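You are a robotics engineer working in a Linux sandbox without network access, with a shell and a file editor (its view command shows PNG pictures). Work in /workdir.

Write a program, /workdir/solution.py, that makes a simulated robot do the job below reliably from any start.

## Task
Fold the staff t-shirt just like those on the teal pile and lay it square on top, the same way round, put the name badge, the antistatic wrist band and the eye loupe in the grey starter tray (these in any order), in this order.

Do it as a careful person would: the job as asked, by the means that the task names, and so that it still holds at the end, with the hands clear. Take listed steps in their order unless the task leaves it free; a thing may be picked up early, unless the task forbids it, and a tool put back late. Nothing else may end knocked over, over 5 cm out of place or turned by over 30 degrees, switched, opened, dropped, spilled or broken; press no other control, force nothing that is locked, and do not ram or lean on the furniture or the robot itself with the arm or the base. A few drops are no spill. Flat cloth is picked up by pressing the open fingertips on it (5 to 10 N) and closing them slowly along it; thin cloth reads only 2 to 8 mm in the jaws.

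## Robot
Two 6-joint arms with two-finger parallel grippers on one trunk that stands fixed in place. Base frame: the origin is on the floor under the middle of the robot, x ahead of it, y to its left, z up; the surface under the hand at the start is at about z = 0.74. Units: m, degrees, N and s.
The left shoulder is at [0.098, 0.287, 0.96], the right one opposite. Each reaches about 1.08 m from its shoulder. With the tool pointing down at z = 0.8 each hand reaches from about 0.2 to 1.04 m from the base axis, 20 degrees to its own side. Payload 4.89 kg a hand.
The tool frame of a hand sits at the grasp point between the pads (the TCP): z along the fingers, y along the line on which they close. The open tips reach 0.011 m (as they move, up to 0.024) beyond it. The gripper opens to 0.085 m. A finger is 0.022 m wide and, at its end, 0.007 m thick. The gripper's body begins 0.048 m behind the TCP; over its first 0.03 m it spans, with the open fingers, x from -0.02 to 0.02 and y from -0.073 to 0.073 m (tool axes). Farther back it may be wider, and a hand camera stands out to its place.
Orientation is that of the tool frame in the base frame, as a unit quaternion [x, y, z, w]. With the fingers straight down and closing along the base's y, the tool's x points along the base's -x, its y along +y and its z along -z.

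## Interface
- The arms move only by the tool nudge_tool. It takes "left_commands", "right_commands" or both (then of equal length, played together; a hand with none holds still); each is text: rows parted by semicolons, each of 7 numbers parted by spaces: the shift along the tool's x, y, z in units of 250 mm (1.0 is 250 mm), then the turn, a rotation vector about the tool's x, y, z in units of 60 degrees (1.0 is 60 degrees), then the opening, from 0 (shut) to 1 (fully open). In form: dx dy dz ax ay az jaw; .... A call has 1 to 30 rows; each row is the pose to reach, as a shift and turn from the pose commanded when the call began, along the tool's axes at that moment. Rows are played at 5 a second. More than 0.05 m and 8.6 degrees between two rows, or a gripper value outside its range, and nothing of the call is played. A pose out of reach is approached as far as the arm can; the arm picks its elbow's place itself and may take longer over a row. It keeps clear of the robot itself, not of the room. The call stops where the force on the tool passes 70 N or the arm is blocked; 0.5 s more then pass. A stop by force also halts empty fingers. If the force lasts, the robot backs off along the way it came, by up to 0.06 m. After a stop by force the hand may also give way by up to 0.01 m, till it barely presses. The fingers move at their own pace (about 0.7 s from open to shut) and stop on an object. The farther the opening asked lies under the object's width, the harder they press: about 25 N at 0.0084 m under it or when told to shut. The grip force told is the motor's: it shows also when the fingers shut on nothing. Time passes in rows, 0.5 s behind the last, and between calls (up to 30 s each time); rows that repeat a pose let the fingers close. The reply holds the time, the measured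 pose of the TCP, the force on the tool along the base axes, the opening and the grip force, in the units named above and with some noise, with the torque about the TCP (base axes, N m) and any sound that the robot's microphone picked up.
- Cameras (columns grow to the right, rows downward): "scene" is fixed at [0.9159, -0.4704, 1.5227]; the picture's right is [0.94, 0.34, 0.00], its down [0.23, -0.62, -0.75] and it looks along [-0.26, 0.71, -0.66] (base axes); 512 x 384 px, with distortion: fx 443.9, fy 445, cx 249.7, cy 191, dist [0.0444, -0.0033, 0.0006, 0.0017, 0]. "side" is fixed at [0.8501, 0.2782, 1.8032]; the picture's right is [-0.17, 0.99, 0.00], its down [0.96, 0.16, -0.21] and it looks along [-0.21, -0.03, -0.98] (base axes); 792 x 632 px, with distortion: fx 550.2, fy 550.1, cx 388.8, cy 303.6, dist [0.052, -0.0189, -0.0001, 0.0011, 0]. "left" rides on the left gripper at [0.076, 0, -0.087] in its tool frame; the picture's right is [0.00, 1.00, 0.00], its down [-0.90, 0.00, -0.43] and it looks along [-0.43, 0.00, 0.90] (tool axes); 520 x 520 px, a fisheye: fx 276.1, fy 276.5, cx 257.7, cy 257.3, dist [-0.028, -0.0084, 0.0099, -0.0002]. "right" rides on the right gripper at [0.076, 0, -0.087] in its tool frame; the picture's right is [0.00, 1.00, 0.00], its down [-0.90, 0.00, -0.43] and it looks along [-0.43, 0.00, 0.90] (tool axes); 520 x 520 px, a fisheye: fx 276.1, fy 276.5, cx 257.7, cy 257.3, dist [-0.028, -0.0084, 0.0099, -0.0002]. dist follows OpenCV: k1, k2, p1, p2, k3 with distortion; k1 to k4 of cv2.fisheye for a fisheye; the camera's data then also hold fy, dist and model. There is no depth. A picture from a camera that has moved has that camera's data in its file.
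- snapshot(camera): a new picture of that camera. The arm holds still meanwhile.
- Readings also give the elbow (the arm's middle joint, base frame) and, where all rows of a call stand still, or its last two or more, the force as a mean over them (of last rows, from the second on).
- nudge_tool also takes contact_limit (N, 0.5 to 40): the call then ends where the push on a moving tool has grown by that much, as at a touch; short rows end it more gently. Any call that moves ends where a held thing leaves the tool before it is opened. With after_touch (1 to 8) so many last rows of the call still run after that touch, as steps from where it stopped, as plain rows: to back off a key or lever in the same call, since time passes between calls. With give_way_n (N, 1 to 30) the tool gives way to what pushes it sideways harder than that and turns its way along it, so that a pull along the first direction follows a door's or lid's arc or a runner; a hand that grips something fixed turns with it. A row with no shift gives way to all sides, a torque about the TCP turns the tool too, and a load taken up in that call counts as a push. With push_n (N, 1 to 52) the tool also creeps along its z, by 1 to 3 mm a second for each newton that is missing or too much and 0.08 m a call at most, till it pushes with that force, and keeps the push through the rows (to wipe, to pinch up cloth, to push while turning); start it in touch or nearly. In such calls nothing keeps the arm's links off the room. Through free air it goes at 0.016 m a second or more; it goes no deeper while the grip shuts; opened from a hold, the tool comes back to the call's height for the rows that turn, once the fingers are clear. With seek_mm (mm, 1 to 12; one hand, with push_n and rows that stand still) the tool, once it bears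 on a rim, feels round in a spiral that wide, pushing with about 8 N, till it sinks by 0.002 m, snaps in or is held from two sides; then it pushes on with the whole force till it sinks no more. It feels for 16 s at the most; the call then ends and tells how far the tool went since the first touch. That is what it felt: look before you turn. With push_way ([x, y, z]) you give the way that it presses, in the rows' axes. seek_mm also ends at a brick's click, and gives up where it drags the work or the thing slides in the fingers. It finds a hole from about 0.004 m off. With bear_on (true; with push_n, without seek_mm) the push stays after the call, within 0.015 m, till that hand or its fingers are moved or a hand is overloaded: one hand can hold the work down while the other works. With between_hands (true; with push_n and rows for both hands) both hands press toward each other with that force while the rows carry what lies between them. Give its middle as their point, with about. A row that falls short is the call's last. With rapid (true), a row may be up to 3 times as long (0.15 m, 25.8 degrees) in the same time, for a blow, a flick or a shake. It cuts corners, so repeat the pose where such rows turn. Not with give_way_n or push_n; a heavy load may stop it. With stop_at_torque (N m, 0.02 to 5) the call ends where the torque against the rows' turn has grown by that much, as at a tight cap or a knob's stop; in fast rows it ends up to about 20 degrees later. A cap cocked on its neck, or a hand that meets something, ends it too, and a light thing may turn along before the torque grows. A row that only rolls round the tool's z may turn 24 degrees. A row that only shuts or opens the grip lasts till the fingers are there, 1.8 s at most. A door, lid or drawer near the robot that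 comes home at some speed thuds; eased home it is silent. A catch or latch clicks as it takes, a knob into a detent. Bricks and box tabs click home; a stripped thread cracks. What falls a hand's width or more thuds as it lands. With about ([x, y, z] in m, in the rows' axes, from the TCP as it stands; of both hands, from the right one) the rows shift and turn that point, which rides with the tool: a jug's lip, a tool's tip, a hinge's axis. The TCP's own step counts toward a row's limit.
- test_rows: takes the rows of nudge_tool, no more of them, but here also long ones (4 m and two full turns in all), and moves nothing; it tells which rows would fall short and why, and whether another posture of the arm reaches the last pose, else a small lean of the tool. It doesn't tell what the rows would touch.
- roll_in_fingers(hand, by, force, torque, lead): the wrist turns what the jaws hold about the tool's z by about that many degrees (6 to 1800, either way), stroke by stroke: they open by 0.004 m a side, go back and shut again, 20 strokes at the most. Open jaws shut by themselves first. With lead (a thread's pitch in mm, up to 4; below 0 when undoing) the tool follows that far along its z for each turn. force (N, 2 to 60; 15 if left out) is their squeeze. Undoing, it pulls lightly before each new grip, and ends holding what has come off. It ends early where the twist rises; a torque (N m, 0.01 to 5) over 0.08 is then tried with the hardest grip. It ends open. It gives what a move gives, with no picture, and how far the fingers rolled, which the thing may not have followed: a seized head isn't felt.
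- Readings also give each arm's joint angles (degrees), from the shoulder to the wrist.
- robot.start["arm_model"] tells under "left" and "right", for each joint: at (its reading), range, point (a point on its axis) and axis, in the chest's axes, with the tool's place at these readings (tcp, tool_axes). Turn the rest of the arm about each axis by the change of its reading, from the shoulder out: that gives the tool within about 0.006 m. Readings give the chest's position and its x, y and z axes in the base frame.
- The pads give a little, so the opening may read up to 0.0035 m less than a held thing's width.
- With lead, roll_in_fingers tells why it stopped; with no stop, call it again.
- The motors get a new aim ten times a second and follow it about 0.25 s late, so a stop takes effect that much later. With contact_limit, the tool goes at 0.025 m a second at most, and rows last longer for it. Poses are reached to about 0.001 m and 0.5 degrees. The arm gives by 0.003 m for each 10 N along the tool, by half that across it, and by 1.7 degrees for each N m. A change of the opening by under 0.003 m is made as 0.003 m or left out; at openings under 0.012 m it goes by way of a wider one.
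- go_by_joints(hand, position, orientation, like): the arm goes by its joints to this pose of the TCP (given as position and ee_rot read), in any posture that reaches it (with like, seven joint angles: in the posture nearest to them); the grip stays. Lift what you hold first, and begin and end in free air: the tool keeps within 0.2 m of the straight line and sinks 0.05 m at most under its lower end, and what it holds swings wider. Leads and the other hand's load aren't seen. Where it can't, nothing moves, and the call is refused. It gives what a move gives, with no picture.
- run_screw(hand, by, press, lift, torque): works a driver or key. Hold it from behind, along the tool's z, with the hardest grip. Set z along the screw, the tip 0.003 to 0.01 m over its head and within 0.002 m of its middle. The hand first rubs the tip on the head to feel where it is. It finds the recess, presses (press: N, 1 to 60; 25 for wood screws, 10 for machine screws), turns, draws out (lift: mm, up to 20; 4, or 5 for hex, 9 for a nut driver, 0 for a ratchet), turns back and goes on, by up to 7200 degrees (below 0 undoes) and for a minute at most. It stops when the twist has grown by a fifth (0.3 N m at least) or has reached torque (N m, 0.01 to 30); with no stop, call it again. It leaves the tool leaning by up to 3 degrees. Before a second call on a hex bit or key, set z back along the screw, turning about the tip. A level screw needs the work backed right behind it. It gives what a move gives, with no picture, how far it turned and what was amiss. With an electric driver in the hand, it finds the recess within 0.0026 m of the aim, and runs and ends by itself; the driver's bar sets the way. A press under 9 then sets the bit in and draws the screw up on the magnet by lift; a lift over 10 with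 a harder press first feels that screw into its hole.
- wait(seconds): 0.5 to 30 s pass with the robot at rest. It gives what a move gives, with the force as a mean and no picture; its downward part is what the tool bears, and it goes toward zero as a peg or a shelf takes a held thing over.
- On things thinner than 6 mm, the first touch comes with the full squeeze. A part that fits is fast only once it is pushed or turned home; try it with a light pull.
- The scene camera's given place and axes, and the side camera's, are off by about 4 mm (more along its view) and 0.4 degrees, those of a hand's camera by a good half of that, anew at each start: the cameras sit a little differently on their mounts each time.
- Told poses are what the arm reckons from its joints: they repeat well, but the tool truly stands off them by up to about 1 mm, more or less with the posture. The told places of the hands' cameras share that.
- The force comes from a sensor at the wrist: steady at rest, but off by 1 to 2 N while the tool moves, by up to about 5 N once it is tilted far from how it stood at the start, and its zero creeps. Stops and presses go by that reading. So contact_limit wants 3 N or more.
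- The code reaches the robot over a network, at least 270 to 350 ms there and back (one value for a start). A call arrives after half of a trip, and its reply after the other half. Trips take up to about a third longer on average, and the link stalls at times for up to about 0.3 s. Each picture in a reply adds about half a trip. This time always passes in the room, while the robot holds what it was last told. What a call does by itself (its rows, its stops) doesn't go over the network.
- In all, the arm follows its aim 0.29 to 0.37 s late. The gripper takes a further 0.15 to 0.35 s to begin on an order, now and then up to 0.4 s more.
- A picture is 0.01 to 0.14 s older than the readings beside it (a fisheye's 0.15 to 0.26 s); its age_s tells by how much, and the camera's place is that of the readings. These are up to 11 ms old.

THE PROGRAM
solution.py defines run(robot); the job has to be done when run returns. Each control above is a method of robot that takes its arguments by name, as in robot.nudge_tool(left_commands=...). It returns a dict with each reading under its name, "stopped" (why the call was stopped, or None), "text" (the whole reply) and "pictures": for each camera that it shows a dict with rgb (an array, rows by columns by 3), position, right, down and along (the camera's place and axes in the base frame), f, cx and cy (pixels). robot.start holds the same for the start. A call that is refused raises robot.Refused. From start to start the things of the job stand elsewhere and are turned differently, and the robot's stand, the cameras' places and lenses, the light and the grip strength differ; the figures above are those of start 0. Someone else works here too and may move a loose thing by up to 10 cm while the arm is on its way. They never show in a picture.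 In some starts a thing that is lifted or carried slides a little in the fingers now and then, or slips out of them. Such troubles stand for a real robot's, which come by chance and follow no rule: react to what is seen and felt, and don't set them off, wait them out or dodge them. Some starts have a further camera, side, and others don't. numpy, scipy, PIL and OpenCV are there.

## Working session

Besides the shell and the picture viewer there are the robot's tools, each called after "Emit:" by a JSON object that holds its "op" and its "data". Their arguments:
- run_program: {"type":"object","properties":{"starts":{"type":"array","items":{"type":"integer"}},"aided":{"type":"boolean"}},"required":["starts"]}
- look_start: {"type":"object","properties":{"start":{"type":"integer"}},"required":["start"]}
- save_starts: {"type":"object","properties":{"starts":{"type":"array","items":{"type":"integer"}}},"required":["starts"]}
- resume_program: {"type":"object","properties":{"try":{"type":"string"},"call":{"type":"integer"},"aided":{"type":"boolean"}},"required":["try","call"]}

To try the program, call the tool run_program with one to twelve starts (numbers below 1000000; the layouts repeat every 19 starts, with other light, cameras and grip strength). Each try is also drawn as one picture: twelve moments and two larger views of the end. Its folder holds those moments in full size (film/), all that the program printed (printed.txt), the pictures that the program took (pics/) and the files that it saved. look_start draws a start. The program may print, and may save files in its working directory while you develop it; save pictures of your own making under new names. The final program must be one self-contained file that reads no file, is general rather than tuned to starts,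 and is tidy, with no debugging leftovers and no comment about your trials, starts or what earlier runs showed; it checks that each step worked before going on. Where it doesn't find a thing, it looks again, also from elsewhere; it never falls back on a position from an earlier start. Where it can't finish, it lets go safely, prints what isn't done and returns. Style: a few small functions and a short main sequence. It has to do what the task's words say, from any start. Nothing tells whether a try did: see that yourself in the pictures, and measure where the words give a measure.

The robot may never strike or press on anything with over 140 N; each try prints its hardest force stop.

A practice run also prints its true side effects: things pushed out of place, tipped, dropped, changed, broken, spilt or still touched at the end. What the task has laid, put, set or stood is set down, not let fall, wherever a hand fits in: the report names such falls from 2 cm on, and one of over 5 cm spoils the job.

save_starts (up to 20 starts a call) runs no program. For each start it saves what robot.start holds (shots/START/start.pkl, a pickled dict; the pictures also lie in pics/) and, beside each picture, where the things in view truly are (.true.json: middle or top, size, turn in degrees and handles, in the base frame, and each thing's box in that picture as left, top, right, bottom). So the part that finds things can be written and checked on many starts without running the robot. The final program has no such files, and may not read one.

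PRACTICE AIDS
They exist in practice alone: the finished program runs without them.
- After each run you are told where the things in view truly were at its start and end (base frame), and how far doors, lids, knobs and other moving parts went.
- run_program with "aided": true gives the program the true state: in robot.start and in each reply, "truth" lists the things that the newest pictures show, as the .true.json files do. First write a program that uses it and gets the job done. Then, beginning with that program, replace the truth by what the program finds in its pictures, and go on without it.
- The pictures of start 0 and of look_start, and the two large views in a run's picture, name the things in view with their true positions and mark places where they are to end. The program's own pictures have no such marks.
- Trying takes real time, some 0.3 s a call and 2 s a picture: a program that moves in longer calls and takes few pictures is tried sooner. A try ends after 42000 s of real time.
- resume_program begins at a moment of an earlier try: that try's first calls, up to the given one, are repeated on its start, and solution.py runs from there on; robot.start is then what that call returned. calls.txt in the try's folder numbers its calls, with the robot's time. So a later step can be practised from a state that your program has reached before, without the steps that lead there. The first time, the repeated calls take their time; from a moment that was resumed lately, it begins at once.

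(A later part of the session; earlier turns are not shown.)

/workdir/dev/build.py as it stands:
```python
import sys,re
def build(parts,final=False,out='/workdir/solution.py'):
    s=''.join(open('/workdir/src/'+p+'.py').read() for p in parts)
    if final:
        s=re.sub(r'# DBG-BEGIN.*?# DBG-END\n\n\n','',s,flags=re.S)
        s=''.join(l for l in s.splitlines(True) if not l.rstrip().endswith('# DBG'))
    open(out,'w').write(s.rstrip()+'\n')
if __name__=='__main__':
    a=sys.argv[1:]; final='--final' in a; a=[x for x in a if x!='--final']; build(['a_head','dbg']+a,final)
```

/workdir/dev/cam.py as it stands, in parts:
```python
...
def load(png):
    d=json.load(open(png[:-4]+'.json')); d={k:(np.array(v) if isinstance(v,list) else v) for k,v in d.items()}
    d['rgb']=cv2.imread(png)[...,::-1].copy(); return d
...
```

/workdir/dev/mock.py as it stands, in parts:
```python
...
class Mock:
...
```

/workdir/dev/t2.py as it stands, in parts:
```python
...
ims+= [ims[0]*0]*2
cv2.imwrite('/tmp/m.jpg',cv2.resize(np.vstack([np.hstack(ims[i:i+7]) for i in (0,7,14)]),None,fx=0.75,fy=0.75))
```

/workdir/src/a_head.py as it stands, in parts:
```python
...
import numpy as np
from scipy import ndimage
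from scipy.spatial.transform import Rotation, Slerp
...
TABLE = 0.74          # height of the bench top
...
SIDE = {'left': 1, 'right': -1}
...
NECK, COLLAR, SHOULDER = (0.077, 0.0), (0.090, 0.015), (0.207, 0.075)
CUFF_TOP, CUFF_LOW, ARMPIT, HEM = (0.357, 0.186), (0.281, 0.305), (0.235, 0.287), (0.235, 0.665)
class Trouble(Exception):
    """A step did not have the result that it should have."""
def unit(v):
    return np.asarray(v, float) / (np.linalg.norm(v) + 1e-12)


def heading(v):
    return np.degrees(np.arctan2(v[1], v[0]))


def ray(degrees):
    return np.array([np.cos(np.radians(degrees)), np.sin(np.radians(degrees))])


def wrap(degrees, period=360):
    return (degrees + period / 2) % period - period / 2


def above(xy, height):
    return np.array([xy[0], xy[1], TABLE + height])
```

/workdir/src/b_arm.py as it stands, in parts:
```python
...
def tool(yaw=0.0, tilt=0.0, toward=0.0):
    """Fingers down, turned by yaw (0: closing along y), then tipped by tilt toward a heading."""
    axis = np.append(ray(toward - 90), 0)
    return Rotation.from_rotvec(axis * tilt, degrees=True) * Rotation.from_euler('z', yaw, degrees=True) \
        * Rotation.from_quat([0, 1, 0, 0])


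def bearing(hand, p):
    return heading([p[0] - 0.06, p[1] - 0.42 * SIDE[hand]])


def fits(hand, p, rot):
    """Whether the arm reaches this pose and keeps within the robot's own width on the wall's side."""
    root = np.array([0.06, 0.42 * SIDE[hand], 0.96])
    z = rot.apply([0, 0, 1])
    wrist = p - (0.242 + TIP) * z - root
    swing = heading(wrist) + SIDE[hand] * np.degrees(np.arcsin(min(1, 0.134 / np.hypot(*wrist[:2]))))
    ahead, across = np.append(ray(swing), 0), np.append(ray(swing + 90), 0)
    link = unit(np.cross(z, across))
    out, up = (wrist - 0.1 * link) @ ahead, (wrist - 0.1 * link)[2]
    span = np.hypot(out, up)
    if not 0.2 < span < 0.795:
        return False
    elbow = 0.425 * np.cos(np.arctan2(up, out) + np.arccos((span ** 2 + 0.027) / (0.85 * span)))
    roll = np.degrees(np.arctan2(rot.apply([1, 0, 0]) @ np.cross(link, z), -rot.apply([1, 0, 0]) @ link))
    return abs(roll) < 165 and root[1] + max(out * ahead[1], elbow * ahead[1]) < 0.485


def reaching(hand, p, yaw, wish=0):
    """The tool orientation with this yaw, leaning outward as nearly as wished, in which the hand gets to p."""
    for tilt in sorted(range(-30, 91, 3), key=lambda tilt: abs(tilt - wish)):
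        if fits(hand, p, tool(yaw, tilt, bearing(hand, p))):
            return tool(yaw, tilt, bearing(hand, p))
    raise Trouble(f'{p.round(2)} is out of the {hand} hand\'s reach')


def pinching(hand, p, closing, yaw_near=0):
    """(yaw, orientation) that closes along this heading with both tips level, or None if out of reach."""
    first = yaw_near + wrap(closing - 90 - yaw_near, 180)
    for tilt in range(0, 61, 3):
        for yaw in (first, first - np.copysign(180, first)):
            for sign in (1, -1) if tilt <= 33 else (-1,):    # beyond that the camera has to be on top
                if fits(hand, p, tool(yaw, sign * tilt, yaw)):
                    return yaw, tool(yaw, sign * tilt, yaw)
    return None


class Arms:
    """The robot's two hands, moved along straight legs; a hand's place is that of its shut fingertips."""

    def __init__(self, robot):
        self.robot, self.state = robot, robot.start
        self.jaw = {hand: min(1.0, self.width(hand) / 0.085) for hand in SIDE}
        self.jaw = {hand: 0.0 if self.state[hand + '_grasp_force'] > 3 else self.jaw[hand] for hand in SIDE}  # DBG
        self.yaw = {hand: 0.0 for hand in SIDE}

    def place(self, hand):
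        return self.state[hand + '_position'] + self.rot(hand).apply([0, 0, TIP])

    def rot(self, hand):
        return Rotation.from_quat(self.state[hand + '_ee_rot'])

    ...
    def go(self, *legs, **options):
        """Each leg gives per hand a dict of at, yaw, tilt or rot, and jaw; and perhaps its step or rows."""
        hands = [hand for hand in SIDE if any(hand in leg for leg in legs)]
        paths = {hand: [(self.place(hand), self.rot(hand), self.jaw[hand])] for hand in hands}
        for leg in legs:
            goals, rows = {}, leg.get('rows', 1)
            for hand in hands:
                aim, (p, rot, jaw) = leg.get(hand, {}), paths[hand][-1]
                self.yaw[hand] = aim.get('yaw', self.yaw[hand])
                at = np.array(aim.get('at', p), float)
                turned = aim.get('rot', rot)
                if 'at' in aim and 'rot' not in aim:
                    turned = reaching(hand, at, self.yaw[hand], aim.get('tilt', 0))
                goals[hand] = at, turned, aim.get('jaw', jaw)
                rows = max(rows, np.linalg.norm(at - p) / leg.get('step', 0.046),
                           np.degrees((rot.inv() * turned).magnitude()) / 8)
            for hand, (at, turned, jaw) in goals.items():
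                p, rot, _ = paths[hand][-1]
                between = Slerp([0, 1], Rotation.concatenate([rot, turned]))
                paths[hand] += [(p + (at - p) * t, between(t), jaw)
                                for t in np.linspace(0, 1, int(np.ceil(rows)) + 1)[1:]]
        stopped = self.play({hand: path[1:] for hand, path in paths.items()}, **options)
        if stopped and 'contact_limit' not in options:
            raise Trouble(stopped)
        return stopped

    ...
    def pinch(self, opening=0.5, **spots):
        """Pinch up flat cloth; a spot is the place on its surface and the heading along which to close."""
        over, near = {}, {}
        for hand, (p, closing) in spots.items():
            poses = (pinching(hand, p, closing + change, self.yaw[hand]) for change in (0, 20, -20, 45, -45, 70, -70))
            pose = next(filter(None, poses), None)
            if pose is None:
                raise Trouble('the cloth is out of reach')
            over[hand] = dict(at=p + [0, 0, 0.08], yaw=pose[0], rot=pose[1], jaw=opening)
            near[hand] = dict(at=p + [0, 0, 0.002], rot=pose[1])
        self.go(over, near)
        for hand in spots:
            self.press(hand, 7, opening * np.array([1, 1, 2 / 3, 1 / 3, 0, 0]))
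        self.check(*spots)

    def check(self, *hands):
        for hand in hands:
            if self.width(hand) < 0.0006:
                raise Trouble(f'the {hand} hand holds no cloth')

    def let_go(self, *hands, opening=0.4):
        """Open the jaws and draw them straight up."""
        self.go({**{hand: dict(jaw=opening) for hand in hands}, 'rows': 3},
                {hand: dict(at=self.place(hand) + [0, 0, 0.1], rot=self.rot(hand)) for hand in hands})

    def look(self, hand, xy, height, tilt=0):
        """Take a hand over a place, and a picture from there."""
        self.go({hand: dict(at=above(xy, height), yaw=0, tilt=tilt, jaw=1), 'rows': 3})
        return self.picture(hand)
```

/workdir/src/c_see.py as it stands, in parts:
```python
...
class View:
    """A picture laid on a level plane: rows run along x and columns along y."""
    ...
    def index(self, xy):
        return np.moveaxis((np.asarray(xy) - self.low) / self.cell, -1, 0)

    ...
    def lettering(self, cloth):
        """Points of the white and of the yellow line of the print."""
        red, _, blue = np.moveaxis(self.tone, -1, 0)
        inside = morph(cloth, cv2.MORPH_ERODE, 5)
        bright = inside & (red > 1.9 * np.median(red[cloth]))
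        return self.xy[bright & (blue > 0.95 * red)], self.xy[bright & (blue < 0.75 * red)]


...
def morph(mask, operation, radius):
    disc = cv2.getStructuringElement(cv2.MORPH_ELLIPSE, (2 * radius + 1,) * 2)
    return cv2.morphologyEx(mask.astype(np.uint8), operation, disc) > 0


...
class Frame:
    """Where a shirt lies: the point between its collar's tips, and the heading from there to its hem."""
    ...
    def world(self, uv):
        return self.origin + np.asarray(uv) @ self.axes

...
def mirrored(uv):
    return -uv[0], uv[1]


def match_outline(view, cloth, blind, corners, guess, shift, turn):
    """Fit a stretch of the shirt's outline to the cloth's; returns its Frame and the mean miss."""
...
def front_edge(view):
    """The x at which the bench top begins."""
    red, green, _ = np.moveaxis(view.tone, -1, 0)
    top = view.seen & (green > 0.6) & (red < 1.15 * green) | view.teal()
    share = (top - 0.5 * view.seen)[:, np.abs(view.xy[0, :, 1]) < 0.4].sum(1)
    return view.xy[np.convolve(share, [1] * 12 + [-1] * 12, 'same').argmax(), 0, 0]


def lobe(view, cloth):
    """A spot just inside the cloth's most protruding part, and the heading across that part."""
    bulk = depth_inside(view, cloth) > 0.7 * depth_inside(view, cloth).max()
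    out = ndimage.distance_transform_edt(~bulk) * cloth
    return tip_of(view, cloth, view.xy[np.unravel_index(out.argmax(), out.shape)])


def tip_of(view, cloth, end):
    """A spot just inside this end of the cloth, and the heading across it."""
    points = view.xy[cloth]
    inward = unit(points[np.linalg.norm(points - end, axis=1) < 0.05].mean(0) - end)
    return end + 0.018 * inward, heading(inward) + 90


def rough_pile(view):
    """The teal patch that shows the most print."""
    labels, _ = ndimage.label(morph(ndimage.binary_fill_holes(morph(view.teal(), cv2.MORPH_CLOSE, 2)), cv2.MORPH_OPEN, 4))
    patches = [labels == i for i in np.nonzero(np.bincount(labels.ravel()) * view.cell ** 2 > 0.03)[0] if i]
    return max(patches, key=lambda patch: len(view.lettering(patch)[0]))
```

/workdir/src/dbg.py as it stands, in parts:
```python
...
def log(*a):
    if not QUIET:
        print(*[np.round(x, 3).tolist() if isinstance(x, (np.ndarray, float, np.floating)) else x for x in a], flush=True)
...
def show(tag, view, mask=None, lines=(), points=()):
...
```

```bash
cd /workdir; cat > dev/sheet.py <<'E'
import sys,glob,cv2,numpy as np
# sheet.py run tags cols [scale] [y_left y_right]: crops of the saved top views, one per start and tag
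run,tags,cols=sys.argv[1],sys.argv[2].split(','),int(sys.argv[3]); sc=float(sys.argv[4]) if len(sys.argv)>4 else 1
yl,yr=(float(sys.argv[5]),float(sys.argv[6])) if len(sys.argv)>6 else (0.35,-0.85)
X0=[.425,.425,.225,.425,.325,.475,.475,.475,.475,.425,.425,.325,.525,.225,.475,.225,.425,.425,.375]
ims=[]
for d in sorted(sum([glob.glob(f'/workdir/runs/{r}*') for r in run.split(',')],[])):
    k=int(d.split('start')[1].split('_')[0]); x0=X0[k%19]
    for f in sorted(sum([glob.glob(d+f'/v*_{t}.png') for t in tags],[])):
        im=cv2.imread(f); r=int((1.35-x0-0.7)/0.002); im=im[r:r+375,int((0.62-yl)/0.002):int((0.62-yr)/0.002)]
        im=cv2.resize(im,None,fx=sc,fy=sc,interpolation=cv2.INTER_AREA if sc<1 else cv2.INTER_CUBIC); cv2.putText(im,d.split('/')[-1].replace('start','')+' '+f.split('/')[-1][1:-4],(3,14),0,0.5,(0,0,255),1); ims.append(im)
while len(ims)%cols: ims.append(ims[0]*0)
cv2.imwrite('/tmp/m.jpg',np.vstack([np.hstack(ims[i:i+cols]) for i in range(0,len(ims),cols)]),[1,88])
E
python3 dev/sheet.py 007 diagonal,flat 4 0.8; cut -c1-330 runs/007_start0/trace.txt | grep -v own
```

```text
   t=2.4/2 l[0.411, 0.381, 1.115] f[-0.3, -0.1, -0.1] w85.1 r[0.623, -0.182, 1.284] f[-1.2, 0.3, 0.6] w85.1  
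   t=6.4/6 l[0.411, 0.381, 1.115] f[0.0, -0.2, 0.0] w85.1 r[0.671, -0.646, 1.125] f[-0.2, 0.9, 0.0] w85.1  
   t=9.3/9 l[0.704, 0.299, 1.064] f[-0.6, -0.3, 0.2] w85.1 r[0.67, -0.645, 1.125] f[-0.3, 0.4, 0.4] w85.1  
   t=12.3/11 l[0.45, 0.3, 1.103] f[0.3, 0.2, 0.4] w85.1 r[0.671, -0.645, 1.125] f[-0.5, 0.3, -0.1] w85.1  
   t=16.0/23 l[0.45, 0.3, 1.103] f[-0.3, -0.6, -0.4] w85.1 r[0.575, -0.232, 0.774] f[-0.6, -0.3, 0.3] w42.9  
   t=24.2/222 l[0.45, 0.3, 1.103] f[-0.6, 0.1, -0.3] w85.1 r[0.576, -0.232, 0.768] f[-0.1, 0.5, 7.1] w7.2 {'push_n': 7, 'push_way': [0.0051, 0.0031, 1.0]} 
   t=29.6/339 l[0.45, 0.3, 1.103] f[0.1, 0.4, -0.1] w85.1 r[0.643, 0.015, 1.535] f[-3.3, 1.7, 2.4] w4.0  
   t=33.3/413 l[0.64, 0.08, 1.044] f[0.1, 1.1, 0.0] w85.1 r[0.653, -0.419, 1.141] f[-1.2, 1.0, 2.1] w3.5  
   t=36.9/486 l[0.664, 0.017, 0.771] f[-0.2, 0.3, 0.9] w42.9 r[0.653, -0.418, 1.141] f[-1.6, 1.0, 2.0] w3.5  
   t=44.7/645 l[0.664, 0.016, 0.766] f[0.5, 1.4, 6.8] w6.7 r[0.653, -0.418, 1.141] f[-1.9, 1.1, 1.8] w3.5 {'push_n': 7, 'push_way': [0.0024, -0.0038, 1.0]} 
   t=48.7/720 l[0.867, 0.175, 1.242] f[0.7, -0.6, -0.7] w6.4 r[0.863, -0.449, 1.247] f[-2.1, 2.3, 3.4] w3.5  
   t=55.3/822 l[0.867, 0.174, 1.242] f[0.7, -2.7, -0.6] w6.4 r[0.862, -0.589, 1.247] f[-2.5, 4.1, 3.4] w3.5 {'contact_limit': 3.5} 
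   t=59.3/877 l[0.488, 0.17, 0.805] f[0.8, -0.7, 0.6] w6.1 r[0.49, -0.539, 0.836] f[-0.5, 0.2, -0.2] w3.5  
   t=62.1/914 l[0.489, 0.17, 0.805] f[0.2, -0.3, 0.3] w6.1 r[0.49, -0.539, 0.936] f[-0.5, -0.2, -0.1] w34.4  
   t=65.0/949 l[0.489, 0.17, 0.805] f[-0.1, -0.1, 0.0] w6.1 r[0.707, -0.25, 1.183] f[-1.1, -0.1, 0.6] w85.1  
   t=70.5/1015 l[0.489, 0.17, 0.805] f[0.1, -0.2, -0.2] w6.1 r[0.85, -0.301, 0.772] f[-0.9, 0.3, 0.8] w42.4  
   t=78.9/1144 l[0.489, 0.17, 0.805] f[0.3, -0.3, 0.1] w6.1 r[0.85, -0.302, 0.766] f[-0.5, -0.4, 7.1] w6.1 {'push_n': 7, 'push_way': [-0.0002, 0.0045, 1.0]} 
   t=83.7/1198 l[0.871, 0.129, 1.34] f[0.2, -1.2, 0.4] w6.1 r[0.87, -0.418, 1.268] f[-3.0, 2.9, 5.1] w5.1  
   t=89.2/1250 l[0.872, 0.127, 1.34] f[0.0, -3.4, -0.3] w6.1 r[0.87, -0.522, 1.254] f[-3.1, 5.9, 6.1] w5.1 {'contact_limit': 3.5} stopped in row 3 (right hand): the force on the tool changed by as much as was asked; the commanded pose now lies on the
   t=96.7/1331 l[0.48, 0.124, 0.846] f[0.1, -1.4, 0.4] w6.1 r[0.486, -0.506, 0.798] f[16.3, 2.4, 56.3] w4.5  
   t=98.8/1358 l[0.558, 0.116, 0.778] f[-0.1, -0.2, 0.2] w6.1 r[0.486, -0.506, 0.799] f[16.8, 3.2, 56.3] w4.5  
   t=105.9/1438 l[0.559, 0.115, 0.879] f[0.4, 0.3, -0.4] w33.9 r[0.485, -0.506, 0.877] f[-1.3, 1.4, 2.7] w34.4  
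   t=109.2/1442 l[0.45, 0.299, 1.104] f[0.4, -0.1, -0.4] w33.9 r[0.635, -0.3, 1.123] f[-0.9, 0.3, -0.2] w34.4  
   t=111.0/1443 l[0.45, 0.298, 1.104] f[0.2, 0.1, -0.2] w33.9 r[0.669, -0.203, 1.264] f[-0.3, 0.2, 1.3] w85.1  
```

View /tmp/m.jpg

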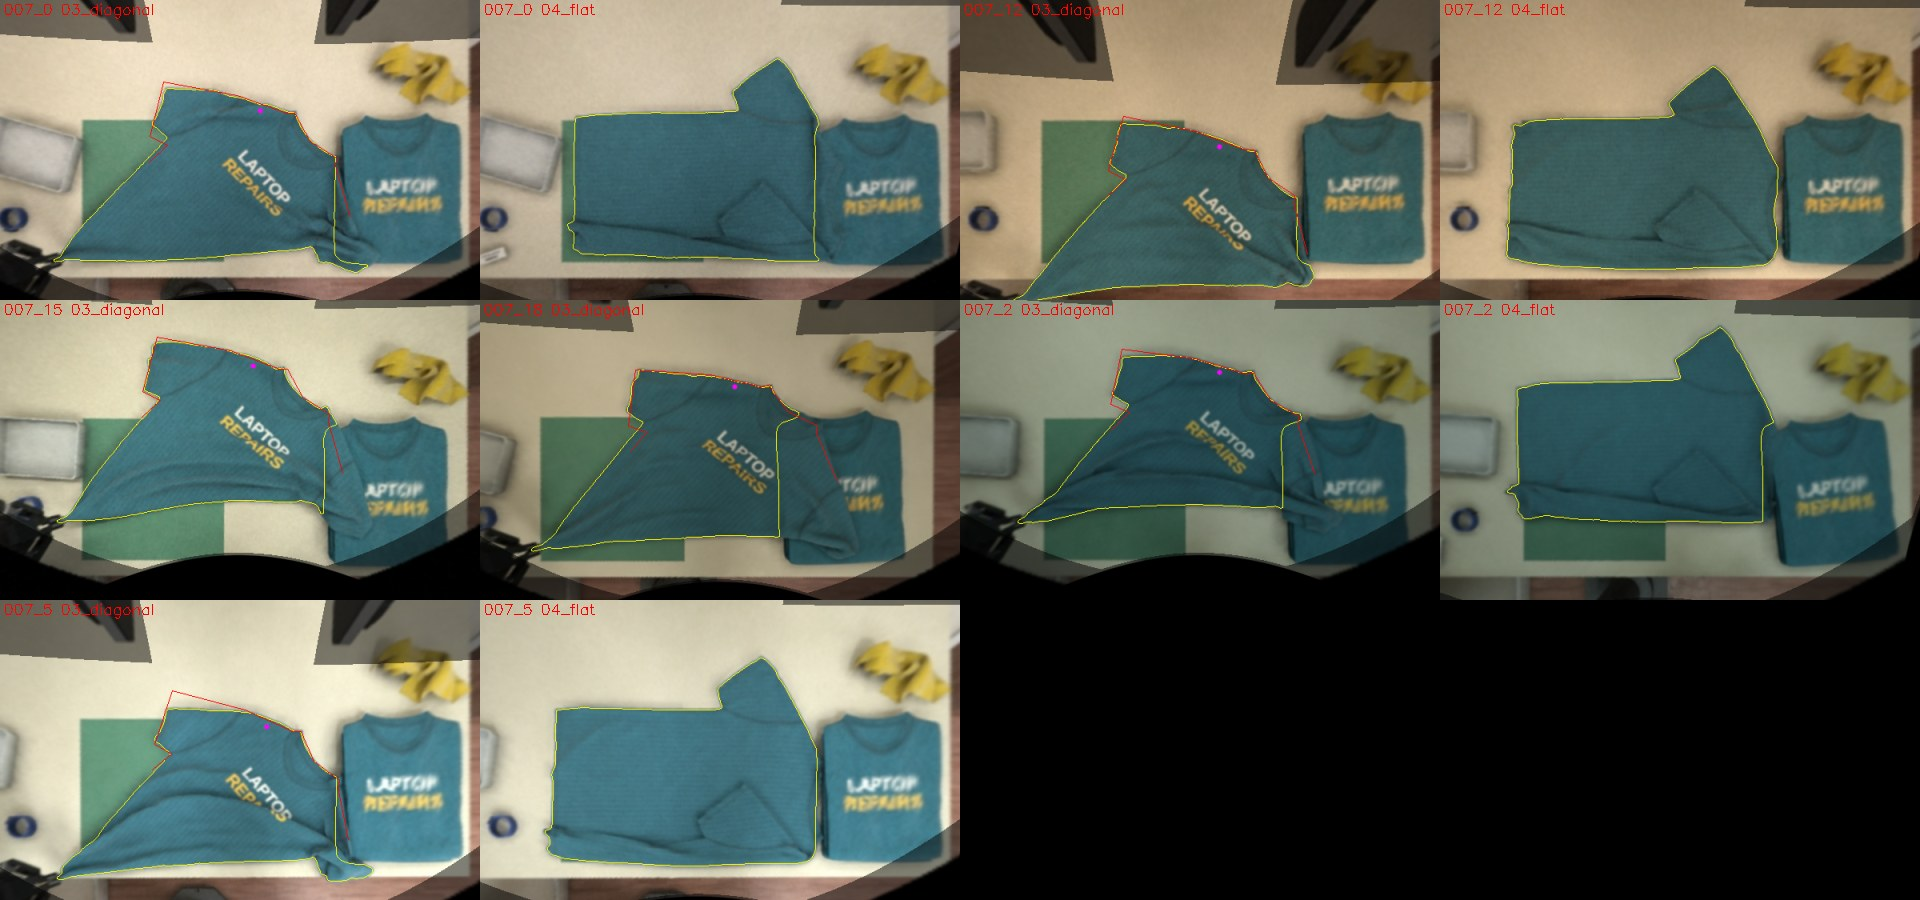

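```bash
cd /workdir; ls runs/007_start0/pics | grep png | tr '\n' ' '; cd dev; cat > t3.py <<'E'
import sys,glob,os; sys.path.insert(0,'/workdir'); from solution import *; import cam
ims=[]
for d in sorted(glob.glob('/workdir/runs/007_start*')):
    fs=sorted(glob.glob(d+'/pics/*_right.png'))[1:3]; P=[cam.load(f) for f in fs]
    rays=[]
    for p in P:
        v=View(p,0.04); m=rough_pile(v); c=above(np.vstack(v.lettering(m)).mean(0),0.04); rays.append((p['position'],unit(c-p['position'])))
    M=[np.eye(3)-np.outer(r,r) for _,r in rays]; X=np.linalg.solve(sum(M),sum(m@o for m,(o,_) in zip(M,rays)))
    pts=v.xy[m].astype(np.float32); print(d[-8:],X.round(3),cv2.minAreaRect(pts),[a.mean(0).round(3) for a in v.lettering(m)])
    c=pts.mean(0); v=View(P[1],0.038,c-0.24,c+0.24,0.001); ims.append(np.clip(v.rgb,0,255).astype(np.uint8)[::-1,::-1,::-1])
cv2.imwrite('/tmp/m.jpg',np.vstack([np.hstack([i[:480,50:430] for i in ims[:5]])]))
E
python3 t3.py
```

```text
000_left.png 000_right.png 000_scene.png 000_side.png 002_right.png 005_right.png 007_left.png 016_left.png 028_right.png 036_scene.png 044_right.png 045_scene.png 7_start0 [ 0.639 -0.635  0.771] ((0.6480000019073486, -0.6349999904632568), (0.3439999222755432, 0.2779999375343323), 0.0) [array([ 0.647, -0.637]), array([ 0.614, -0.633])]
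_start12 [ 0.735 -0.636  0.779] ((0.7446491718292236, -0.638667106628418), (0.3474586606025696, 0.28042927384376526), 1.507415771484375) [array([ 0.745, -0.637]), array([ 0.712, -0.634])]
_start15 [ 0.432 -0.607  0.77 ] ((0.4439999461174011, -0.6089999675750732), (0.3439999222755432, 0.2739999294281006), 0.0) [array([ 0.441, -0.607]), array([ 0.41 , -0.607])]
_start18 [ 0.59  -0.539  0.783] ((0.6027339696884155, -0.5388811826705933), (0.35305774211883545, 0.28399258852005005), 2.4895577430725098) [array([ 0.601, -0.54 ]), array([ 0.568, -0.537])]
7_start2 [ 0.438 -0.602  0.773] ((0.4494742155075073, -0.6008567810058594), (0.3440704345703125, 0.2762202024459839), 0.46963489055633545) [array([ 0.448, -0.603]), array([ 0.415, -0.602])]
7_start5 [ 0.69  -0.637  0.775] ((0.7009999752044678, -0.6349999904632568), (0.27799999713897705, 0.3460000157356262), 90.0) [array([ 0.699, -0.639]), array([ 0.666, -0.634])]
```

View /tmp/m.jpg

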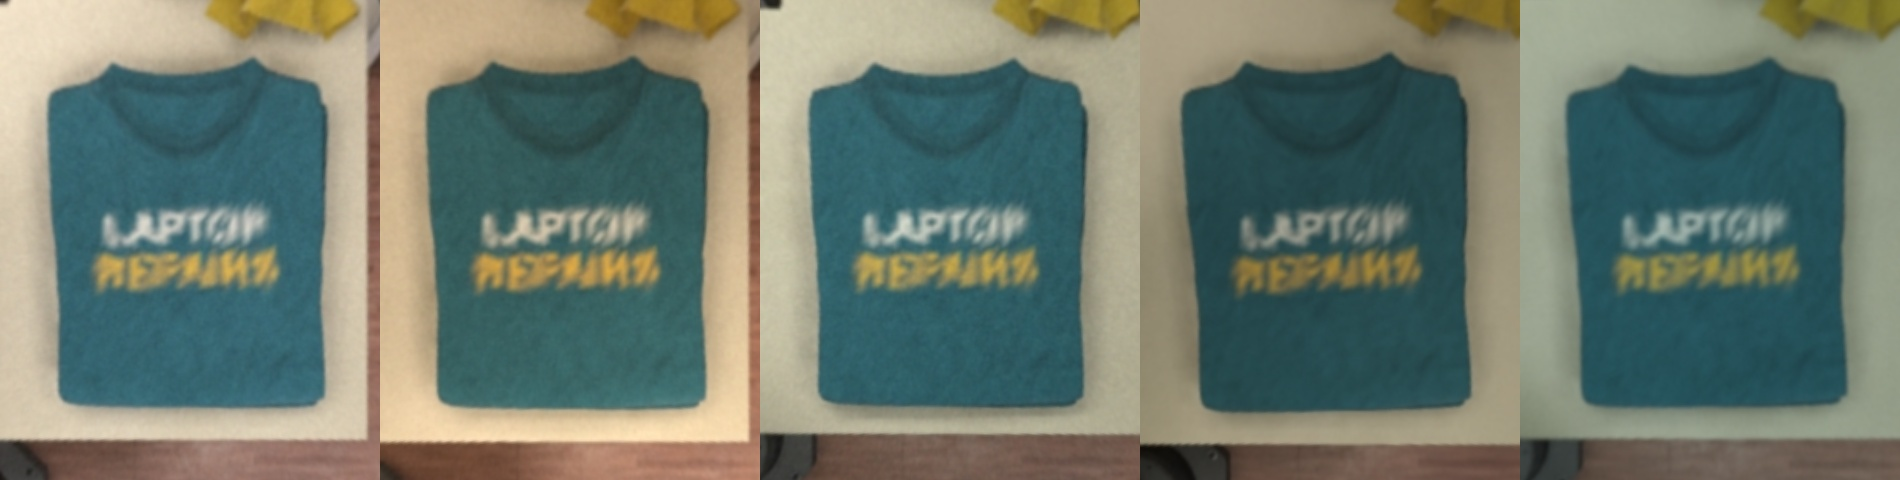

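```bash
cd /workdir; python3 - <<'E'
s=open('src/b_arm.py').read()
a=s.index('def pinching'); b=s.index('class Arms')
s=s[:a]+'''def pinching(hand, p, closing, yaw_near):
    """The (yaw, orientation) with both fingertips level that gets to p and closes most nearly along a heading."""
    first = yaw_near + wrap(closing - 90 - yaw_near, 180)
    choices = [(abs(change) + 1.5 * abs(tilt) + abs(flip) / 6, first + change + flip, tilt)
               for change in range(-90, 91, 10) for flip in (-180, 0, 180)
               for tilt in range(-60, 34, 3)]    # the camera is on top for a negative tilt
    for _, yaw, tilt in sorted(choices):
        if abs(yaw - bearing(hand, p)) < 180 and fits(hand, p, tool(yaw, tilt, yaw)):
            return yaw, tool(yaw, tilt, yaw)
    raise Trouble('the cloth is out of reach')


'''+s[b:]
a=s.index('            poses = (pinching'); b=s.index('        self.go(over, near)')
s=s[:a]+'''            yaw, rot = pinching(hand, p, closing, self.yaw[hand])
            over[hand] = dict(at=p + [0, 0, 0.07], yaw=yaw, rot=rot, jaw=opening)
            near[hand] = dict(at=p + [0, 0, 0.002], rot=rot)
'''+s[b:]
s=s.replace("self.go(over, near)","self.go(over, {**near, 'step': 0.02})")
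s=s.replace("0.2 < span < 0.795","0.2 < span < 0.802")
s=s.replace('''    raise Trouble(f'{p.round(2)} is out of the {hand} hand\\'s reach')''','''    return None''')
s=s.replace('''aim.get('tilt', 0))
''','''aim.get('tilt', 0))
                if turned is None:
                    raise Trouble(f'{at.round(2)} is out of reach for the {hand} hand')
''')
s=s.replace("in which the hand gets to p.\"\"\"\n    for tilt in sorted","in which the hand gets to p, if any.\"\"\"\n    for tilt in sorted")
open('src/b_arm.py','w').write(s)
E
cat >> src/c_see.py <<'E'
def edge(frame, points, axis, sign, span):
    """Where cloth ends along one axis of a frame (the top end if sign is 1), at both ends of a span of the other."""
    local, stations = frame.local(points), np.linspace(*span, 15)
    ends = [(s, sign * np.max(sign * local[close, axis]))
            for s in stations if (close := np.abs(local[:, 1 - axis] - s) < 0.004).any()]
    if len(ends) < 8:
        raise Trouble('an edge of the shirt is not where it should be')
    slope, offset, *_ = stats.theilslopes(*np.transpose(ends)[::-1], method='joint')
    return offset + slope * np.array(span)


class Pile:
    """The pile's top: its height, its size and a Frame at its middle that points from collar to fold."""

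    def __init__(self, *pictures):
        sight = []
        for picture in pictures:
            view = View(picture, 0.04)
            middle = above(np.vstack(view.lettering(rough_pile(view))).mean(0), 0.04)
            way = unit(middle - picture['position'])
            sight.append((np.eye(3) - np.outer(way, way), middle))
        self.height = np.linalg.solve(sum(m for m, _ in sight), sum(m @ p for m, p in sight))[2] - TABLE
        view = View(pictures[-1], self.height - 0.005)
        self.mask = rough_pile(view)
        white, yellow = (points.mean(0) for points in view.lettering(self.mask))
        centre, _, angle = cv2.minAreaRect(view.xy[self.mask].astype(np.float32))
        self.frame = Frame(centre, angle + 90 * round((heading(yellow - white) - angle) / 90))
        self.size = np.ptp(self.frame.local(view.xy[self.mask]), axis=0)

    def ground(self, xy):
        """How high a hand has to stay at this place."""
        return (self.height + 0.008) * np.all(np.abs(self.frame.local(xy[:2])) < self.size / 2 + 0.04)


E
sed -i 's/^from scipy import ndimage/from scipy import ndimage, stats/' src/a_head.py
cat > src/x2.py <<'E'
import os
START = int(os.getcwd().split('start')[-1]) if 'start' in os.getcwd() else 0
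V = START // 19
OPEN = 0.35 if V in (1, 3) else 0.5
ALONG = V in (2, 3)


def truth(arms, name='staff'):
    return next((t for t in arms.robot.start['truth'] if name in t['name']), None)


def stretch(arms, most):
    """Move the hands apart until the cloth between them is taut; returns their distance."""
    left, right = arms.place('left'), arms.place('right')
    goal = left + unit(right - left) * most
    arms.go({'right': dict(at=goal, rot=arms.rot('right'))}, contact_limit=3.5)
    return np.linalg.norm(arms.place('left') - arms.place('right'))


def survey(arms, x0):
    arms.go({'left': dict(at=[0.45, 0.3, 1.08], yaw=0), 'right': dict(at=above((x0 + 0.22, -0.2), 0.46), yaw=0, tilt=9, jaw=1)}, {'rows': 2})
    return arms.picture('right')


def fold_over(arms, pile, goals, height):
    """Carry pinched cloth up over its crease and down to the goals, and leave it there."""
    up, down = {}, {}
    for hand, goal in goals.items():
        start = arms.place(hand)[:2]
        up[hand] = dict(at=above((start + goal) / 2, 0.005 + np.linalg.norm(goal - start) / 2))
        down[hand] = dict(at=above(goal, height + pile.ground(goal)))
    arms.go({**up, 'step': 0.03}, {**down, 'step': 0.03})
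    arms.check(*goals)
    arms.let_go(*goals)


def lay_on_pile(arms, pile, size, inset):
    left, right = arms.place('left'), arms.place('right')
    span = np.linalg.norm(left - right)
    ends = {hand: pile.frame.world((-SIDE[hand] * span / 2, pile.size[1] / 2 + 0.003 - inset)) for hand in SIDE}
    length = size[1] - inset

    def pose(slant, rest, lift=0):
        rests = {'left': max(0, rest - span * np.sin(np.radians(slant))), 'right': rest}
        return {hand: dict(at=above(ends[hand] - ray(pile.frame.down + slant) * r, pile.height + 0.014 + r + lift)) for hand, r in rests.items()}

    for slant in range(0, 46, 2):
        rest = length * np.cos(np.radians(slant)) + (span + size[0]) / 2 * np.sin(np.radians(slant))
        if reaching('left', pose(slant, rest, 0.02)['left']['at'], -80):
            break
    log('slant', slant, 'span', span)
    top = pose(slant, rest, 0.02)
    legs = [{hand: dict(at=arms.place(hand) + [0, -0.2 * t, 0.4 * t]) for hand in SIDE} for t in (0.5, 1)]
    a, b = legs[-1], top
    way_a, way_b = (leg['right']['at'] - leg['left']['at'] for leg in (a, b))
    yaws = dict(arms.yaw)
    for t in (0.33, 0.67, 1):
        at = a['left']['at'] * (1 - t) + b['left']['at'] * t
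        way = unit(way_a * (1 - t) + way_b * t)
        turn = heading(way) - heading(way_a)
        legs.append({'left': dict(at=at, yaw=yaws['left'] + turn), 'right': dict(at=at + way * span, yaw=yaws['right'] + turn)})
    arms.go(*[{**leg, 'step': 0.03} for leg in legs], {'rows': 5})
    arms.check('left', 'right')
    arms.picture('scene')
    knee = span * np.sin(np.radians(slant))
    arms.go({**pose(slant, rest), 'step': 0.02}, {**pose(slant, knee), 'step': 0.025}, {**pose(slant, 0), 'step': 0.02})
    arms.let_go('left', 'right')


def main(robot):
    arms = Arms(robot)
    x0 = front_edge(View(robot.start['pictures']['right'], 0))
    first = arms.look('right', (x0 + 0.2, -0.18), 0.52, 12)
    view = View(first, 0.01)
    x0 = front_edge(View(first, 0))
    hidden = morph(rough_pile(view), cv2.MORPH_DILATE, 5)
    cloth = view.cloth(hidden)
    spot, across = lobe(view, cloth)
    pile = Pile(first, arms.look('right', view.xy[hidden].mean(0) + [0.02, 0], 0.36, 0))
    pickle.dump((x0, pile.__dict__ | {'frame': (pile.frame.origin, pile.frame.down)}, hidden), open('bench.pkl', 'wb'))
    log('V', V, 'pile', pile.frame.origin, pile.frame.down, pile.size, pile.height)
    hem = min(0.225, truth(arms, 'tray')['top'][1] - 0.12, pile.frame.origin[1] + 0.14 + 0.70)
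    arms.pinch(right=(above(spot, 0.008), across))
    x = min(x0 + 0.25, 0.66)
    arms.go({'right': dict(at=[x - 0.05, -0.15, 1.1], yaw=30), 'left': dict(at=[0.45, 0.3, 1.08])}, {'right': dict(at=[x, 0.03, 1.53], tilt=72)}, {'rows': 3})
    arms.check('right')
    arms.go({'right': dict(at=[x, -0.42, 1.12], yaw=10, tilt=21), 'left': dict(at=[x - 0.02, 0.08, 1.02], yaw=0, jaw=1)})
    view = View(arms.picture('left'))
    cloth = view.cloth()
    points = view.xy[cloth]
    spot, across = tip_of(view, cloth, points[points[:, 1].argmax()])
    show('trail', view, cloth, points=[spot])
    arms.yaw['left'] = -60
    arms.pinch(OPEN, left=(above(spot, 0.004), across))
    x = np.clip(x0 + 0.47, 0.77, 0.9)
    arms.go({'left': dict(at=arms.place('left') + [0, 0, 0.25])},
            {'left': dict(at=[x, 0.2, 1.23], yaw=-70, tilt=45), 'right': dict(at=[x, -0.54, 1.23], yaw=40, tilt=45)}, {'rows': 3})
    arms.check('left', 'right')
    arms.go({'left': dict(at=[x, 0.2, 1.14], tilt=45), 'right': dict(at=[x, -0.54, 1.14], tilt=45)},
            {'left': dict(at=[x - 0.39, 0.2, 0.79]), 'right': dict(at=[x - 0.39, -0.53, 0.81])})
    arms.let_go('right')
    view = View(arms.look('right', (x - 0.17, -0.25), 0.42, 6))
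    cloth = view.cloth(hidden)
    part = [mirrored(SHOULDER), mirrored(COLLAR), mirrored(NECK), (0, 0.02), NECK, COLLAR, SHOULDER, CUFF_TOP, CUFF_LOW, ARMPIT, (0.235, 0.35)]
    shirt, miss = match_outline(view, cloth, hidden | ~view.seen, part, Frame((x - 0.09, -0.41), 136), 0.12, 24)
    spot = shirt.world((0.15, 0.062))
    show('diagonal', view, cloth, [shirt.world(part)], [spot])
    arms.yaw['right'] = 90
    arms.pinch(OPEN, right=(above(spot, 0.004), shirt.down + 90))
    near = max(x0 + 0.055, 0.38)
    x = min(near + 0.5, 1.03)
    arms.go({'left': dict(at=[x - 0.3, hem, 1.1], yaw=-90), 'right': dict(at=[x - 0.15, hem - 0.55, 1.05], yaw=90)},
            {'left': dict(at=[x - 0.1, hem - 0.01, 1.33], tilt=60), 'right': dict(at=[x - 0.1, hem - 0.59, 1.26], tilt=60)})
    span = stretch(arms, 0.66)
    arms.check('left', 'right')
    y = hem - 0.005 - np.sqrt((span - 0.025) ** 2 - 0.07 ** 2)

    def both(x, z, tilt):
        return {'left': dict(at=[x, hem - 0.005, z + 0.07], tilt=tilt), 'right': dict(at=[x, y, max(z, TABLE + 0.012 + pile.ground((x, y)))], tilt=tilt)}
    arms.go(both(x, 1.25, 75), {'rows': 3}, both(x - 0.02, 1.2, 75), {**both(near + 0.22, 0.98, 45), 'step': 0.035}, {**both(near, 0.755, 30), 'step': 0.03},
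            {'left': dict(at=[near + 0.07, hem - 0.01, 0.755], tilt=0), 'step': 0.02})
    arms.let_go('left', 'right')

    view = View(survey(arms, x0))
    cloth = view.cloth(hidden)
    part = [COLLAR, SHOULDER, CUFF_TOP, CUFF_LOW, ARMPIT, HEM, (-0.05, HEM[1])]
    shirt, miss = match_outline(view, cloth, hidden | ~view.seen, part, Frame((near + 0.14, hem - 0.66), 90), 0.07, 12)
    crease = edge(shirt, view.xy[cloth], 0, -1, (0.1, 0.64))
    width = pile.size[0] + 0.004
    spots = {'right': np.array([0.318, 0.208]), 'left': np.array([0.221, 0.652])}
    goals = {hand: shirt.world((2 * (np.interp(v, (0.1, 0.64), crease) + width) - u, v)) for hand, (u, v) in spots.items()}
    show('flat', view, cloth, [shirt.world(part)], [*shirt.world(list(spots.values())), *goals.values()])
    log('span', span, 'flat', shirt.down, miss, 'crease', crease)
    arms.yaw.update(left=-45, right=45)
    arms.pinch(OPEN, **{hand: (above(shirt.world(uv), 0.004), shirt.down + (0 if ALONG else 90)) for hand, uv in spots.items()})
    fold_over(arms, pile, goals, 0.02)

    view = View(survey(arms, x0), 0.008)
    cloth = view.cloth(hidden)
    low, high = (edge(shirt, view.xy[cloth], 0, sign, (0.1, 0.65)) for sign in (-1, 1))
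    end = edge(shirt, view.xy[cloth], 1, 1, (low[1] + 0.02, high[1] - 0.02))
    length = pile.size[1] + 0.015
    spots = {'left': np.array([low[1] + 0.02, end[0] - 0.014]), 'right': np.array([high[1] - 0.02, end[1] - 0.014])}
    shift = (low[0] + high[0] - low[1] - high[1]) / 2
    goals = {hand: shirt.world((u + shift, 2 * length - v)) for hand, (u, v) in spots.items()}
    show('strip', view, cloth, [], [*shirt.world(list(spots.values())), *goals.values()])
    log('strip', low, high, end)
    arms.yaw.update(left=0, right=0)
    arms.pinch(OPEN, **{hand: (above(shirt.world(uv), 0.008), shirt.down) for hand, uv in spots.items()})
    fold_over(arms, pile, goals, 0.028)

    view = View(survey(arms, x0), 0.014)
    cloth = view.cloth(hidden)
    low, high = (edge(shirt, view.xy[cloth], 0, sign, (0.1, length - 0.02)) for sign in (-1, 1))
    end = edge(shirt, view.xy[cloth], 1, 1, (low[1] + 0.02, high[1] - 0.02))
    spots = {'left': np.array([low[1] + 0.018, end[0] - 0.014]), 'right': np.array([high[1] - 0.018, end[1] - 0.014])}
    show('packet', view, cloth, [], shirt.world(list(spots.values())))
    log('packet', low, high, end)
    arms.yaw.update(left=0, right=0)
    arms.pinch(OPEN, **{hand: (above(shirt.world(uv), 0.018), shirt.down) for hand, uv in spots.items()})
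    lay_on_pile(arms, pile, (high[1] - low[1], end.mean()), 0.008)
    arms.go({'left': dict(at=[0.45, 0.1, 1.05], yaw=0), 'right': dict(at=arms.place('right') + [0.05, 0, 0.1], yaw=0)})
    view = View(arms.look('right', pile.frame.origin + [0.02, 0], 0.38), pile.height + 0.01)
    box = np.array([[1, 1], [1, -1], [-1, -1], [-1, 1], [1, 1]]) * pile.size / 2
    show('done', view, None, [pile.frame.world(box)])
    arms.look('right', pile.frame.origin + [0.05, 0.3], 0.15)


def run(robot):
    try:
        main(robot)
    except Exception as e:
        import traceback
        print('FAILED', repr(e)[:200], [f.lineno for f in traceback.extract_tb(e.__traceback__)])
E
python3 dev/build.py b_arm c_see x2; cd dev; cat > m1.py <<'E'
import sys,os; sys.path.insert(0,'/workdir'); import solution as S, numpy as np, cam
from mock import Mock,X0
os.makedirs('/tmp/mock',exist_ok=True); os.chdir('/tmp/mock'); S.QUIET=True; S.show=lambda *a,**k:None; S.log=lambda *a:print('    ',*a) if a[0]=='slant' else None
PY={2:-.6,13:-.6,15:-.607,17:-.584,18:-.537}
for k in map(int,sys.argv[1:]):
    S.ALONG=k//19 in(2,3); k%=19
    m=Mock(k); x0=m.x0; own=[t for t in m.start['truth'] if 'staff' in t['name']][0]['own_corners']
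    S.front_edge=lambda v:x0
    S.lobe=lambda v,c:(np.array(own[2][:2]),145)
    S.tip_of=lambda v,c,e:(np.array([min(x0+0.25,0.66),0.0]),10)
    S.match_outline=lambda v,c,b,p,g,s,t:(g,0)
    S.View.cloth=lambda s,w=None:np.ones(s.seen.shape,bool)
    S.rough_pile=lambda v:np.linalg.norm(v.xy-[x0+.23,-.63],axis=-1)<.1
    S.stretch=lambda a,most:most-0.012
    def init(s,*p): s.height=0.038; s.frame=S.Frame((x0+.222,PY.get(k,-.635)),181); s.size=np.array([.279,.35])
    S.Pile.__init__=init
    ends=iter([.665,.365])
    S.edge=lambda f,p,ax,sg,span:np.array([1,1])*(0.14*sg if ax==0 else next(ends))
    print('== start',k,x0); S.run(m); print('time',round(m.t),'calls',m.n)
E
python3 m1.py 0 2 12 5 18 50 38 2>&1 | cut -c1-250; python3 - <<'E'
import sys,glob,os; sys.path.insert(0,'/workdir'); from solution import *; import cam
os.chdir('/tmp/t')
for d in sorted(glob.glob('/workdir/runs/007_start*')):
    fs=sorted(glob.glob(d+'/pics/*_right.png')); P=[cam.load(f) for f in fs]; p=Pile(P[1],P[2]); print(d[-8:],p.frame.origin.round(3),round(p.frame.down,1),p.size.round(3),round(p.height,3))
    if len(P)>4:
        v=View(P[-1]); hid=morph(rough_pile(View(P[1],0.01)),cv2.MORPH_DILATE,5); c=v.cloth(hid); pts=v.xy[c]
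        part = [COLLAR, SHOULDER, CUFF_TOP, CUFF_LOW, ARMPIT, HEM, (-0.05, HEM[1])]
        sh,miss=match_outline(v,c,hid|~v.seen,part,Frame((pts[:,0].min()+0.14,pts[:,1].max()-0.66),90),0.07,12); print('   ',sh.origin.round(3),sh.down,round(miss,4),edge(sh,pts,0,-1,(0.1,0.64)).round(3))
E
```

```text
== start 0 0.425
     slant 44 span 0.24400011517878095
FAILED Trouble('[ 0.67 -0.57  1.08] is out of reach for the left hand') [574, 564, 465, 176]
time 116 calls 41
== start 2 0.225
     slant 34 span 0.24400010700625616
FAILED Trouble('[ 0.28 -0.72  0.79] is out of reach for the left hand') [574, 564, 469, 176]
time 126 calls 44
== start 12 0.525
  !! call 32 {'arms': -0.045} {'left': [0.6, 0.2, 0.77], 'right': [0.83, 0.2, 0.77]}
  !! call 33 {'arms': -0.045} {'left': [0.6, 0.2, 0.77]}
  !! call 34 {'arms': -0.045} {'right': [0.83, 0.2, 0.77]}
  !! call 35 {'arms': -0.04} {'left': [0.6, -0.37, 0.79], 'right': [0.84, -0.38, 0.79]}
     slant 44 span 0.24400008458165426
FAILED Trouble('[ 0.71 -0.48  1.11] is out of reach for the left hand') [574, 564, 465, 176]
time 117 calls 41
== start 5 0.475
  !! call 32 {'arms': 0.007} {'left': [0.55, 0.2, 0.77], 'right': [0.78, 0.2, 0.77]}
  !! call 33 {'arms': 0.007} {'left': [0.55, 0.2, 0.77]}
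  !! call 34 {'arms': 0.007} {'right': [0.78, 0.2, 0.77]}
  !! call 35 {'arms': 0.01} {'left': [0.55, -0.37, 0.79], 'right': [0.79, -0.38, 0.79]}
     slant 44 span 0.24400000234007885
FAILED Trouble('[ 0.72 -0.57  1.08] is out of reach for the left hand') [574, 564, 465, 176]
time 117 calls 41
== start 18 0.375
     slant 38 span 0.2439999446675715
  !! call 42 {'arms': 0.016} {'left': [0.64, -0.46, 1.11], 'right': [0.73, -0.26, 1.22]}
FAILED Trouble('[ 0.43 -0.66  0.79] is out of reach for the left hand') [574, 564, 469, 176]
time 125 calls 44
== start 12 0.525
  !! call 32 {'arms': -0.045} {'left': [0.6, 0.2, 0.77], 'right': [0.83, 0.2, 0.77]}
  !! call 33 {'arms': -0.045} {'left': [0.6, 0.2, 0.77]}
  !! call 34 {'arms': -0.045} {'right': [0.83, 0.2, 0.77]}
  !! call 35 {'arms': -0.04} {'left': [0.6, -0.37, 0.79], 'right': [0.84, -0.38, 0.79]}
     slant 44 span 0.2440001707414546
FAILED Trouble('[ 0.71 -0.48  1.11] is out of reach for the left hand') [574, 564, 465, 176]
time 116 calls 41
== start 0 0.425
     slant 44 span 0.24400023555775885
FAILED Trouble('[ 0.67 -0.57  1.08] is out of reach for the left hand') [574, 564, 465, 176]
time 115 calls 41
7_start0 [ 0.65  -0.635] 180.0 [0.286 0.356] 0.031
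    [ 0.604 -0.551] 89.66666666666667 0.0066 [-0.132 -0.117]
_start12 [ 0.748 -0.636] 180.0 [0.284 0.352] 0.039
    [ 0.703 -0.529] 91.0 0.0068 [-0.145 -0.136]
_start15 [ 0.446 -0.608] -180.0 [0.284 0.356] 0.03
_start18 [ 0.604 -0.537] 181.4 [0.285 0.354] 0.043
7_start2 [ 0.451 -0.601] 181.0 [0.283 0.353] 0.033
    [ 0.487 -0.513] 90.33333333333333 0.0073 [-0.119 -0.102]
7_start5 [ 0.702 -0.635] 180.0 [0.286 0.356] 0.035
    [ 0.649 -0.498] 87.66666666666667 0.008 [-0.145 -0.153]
```

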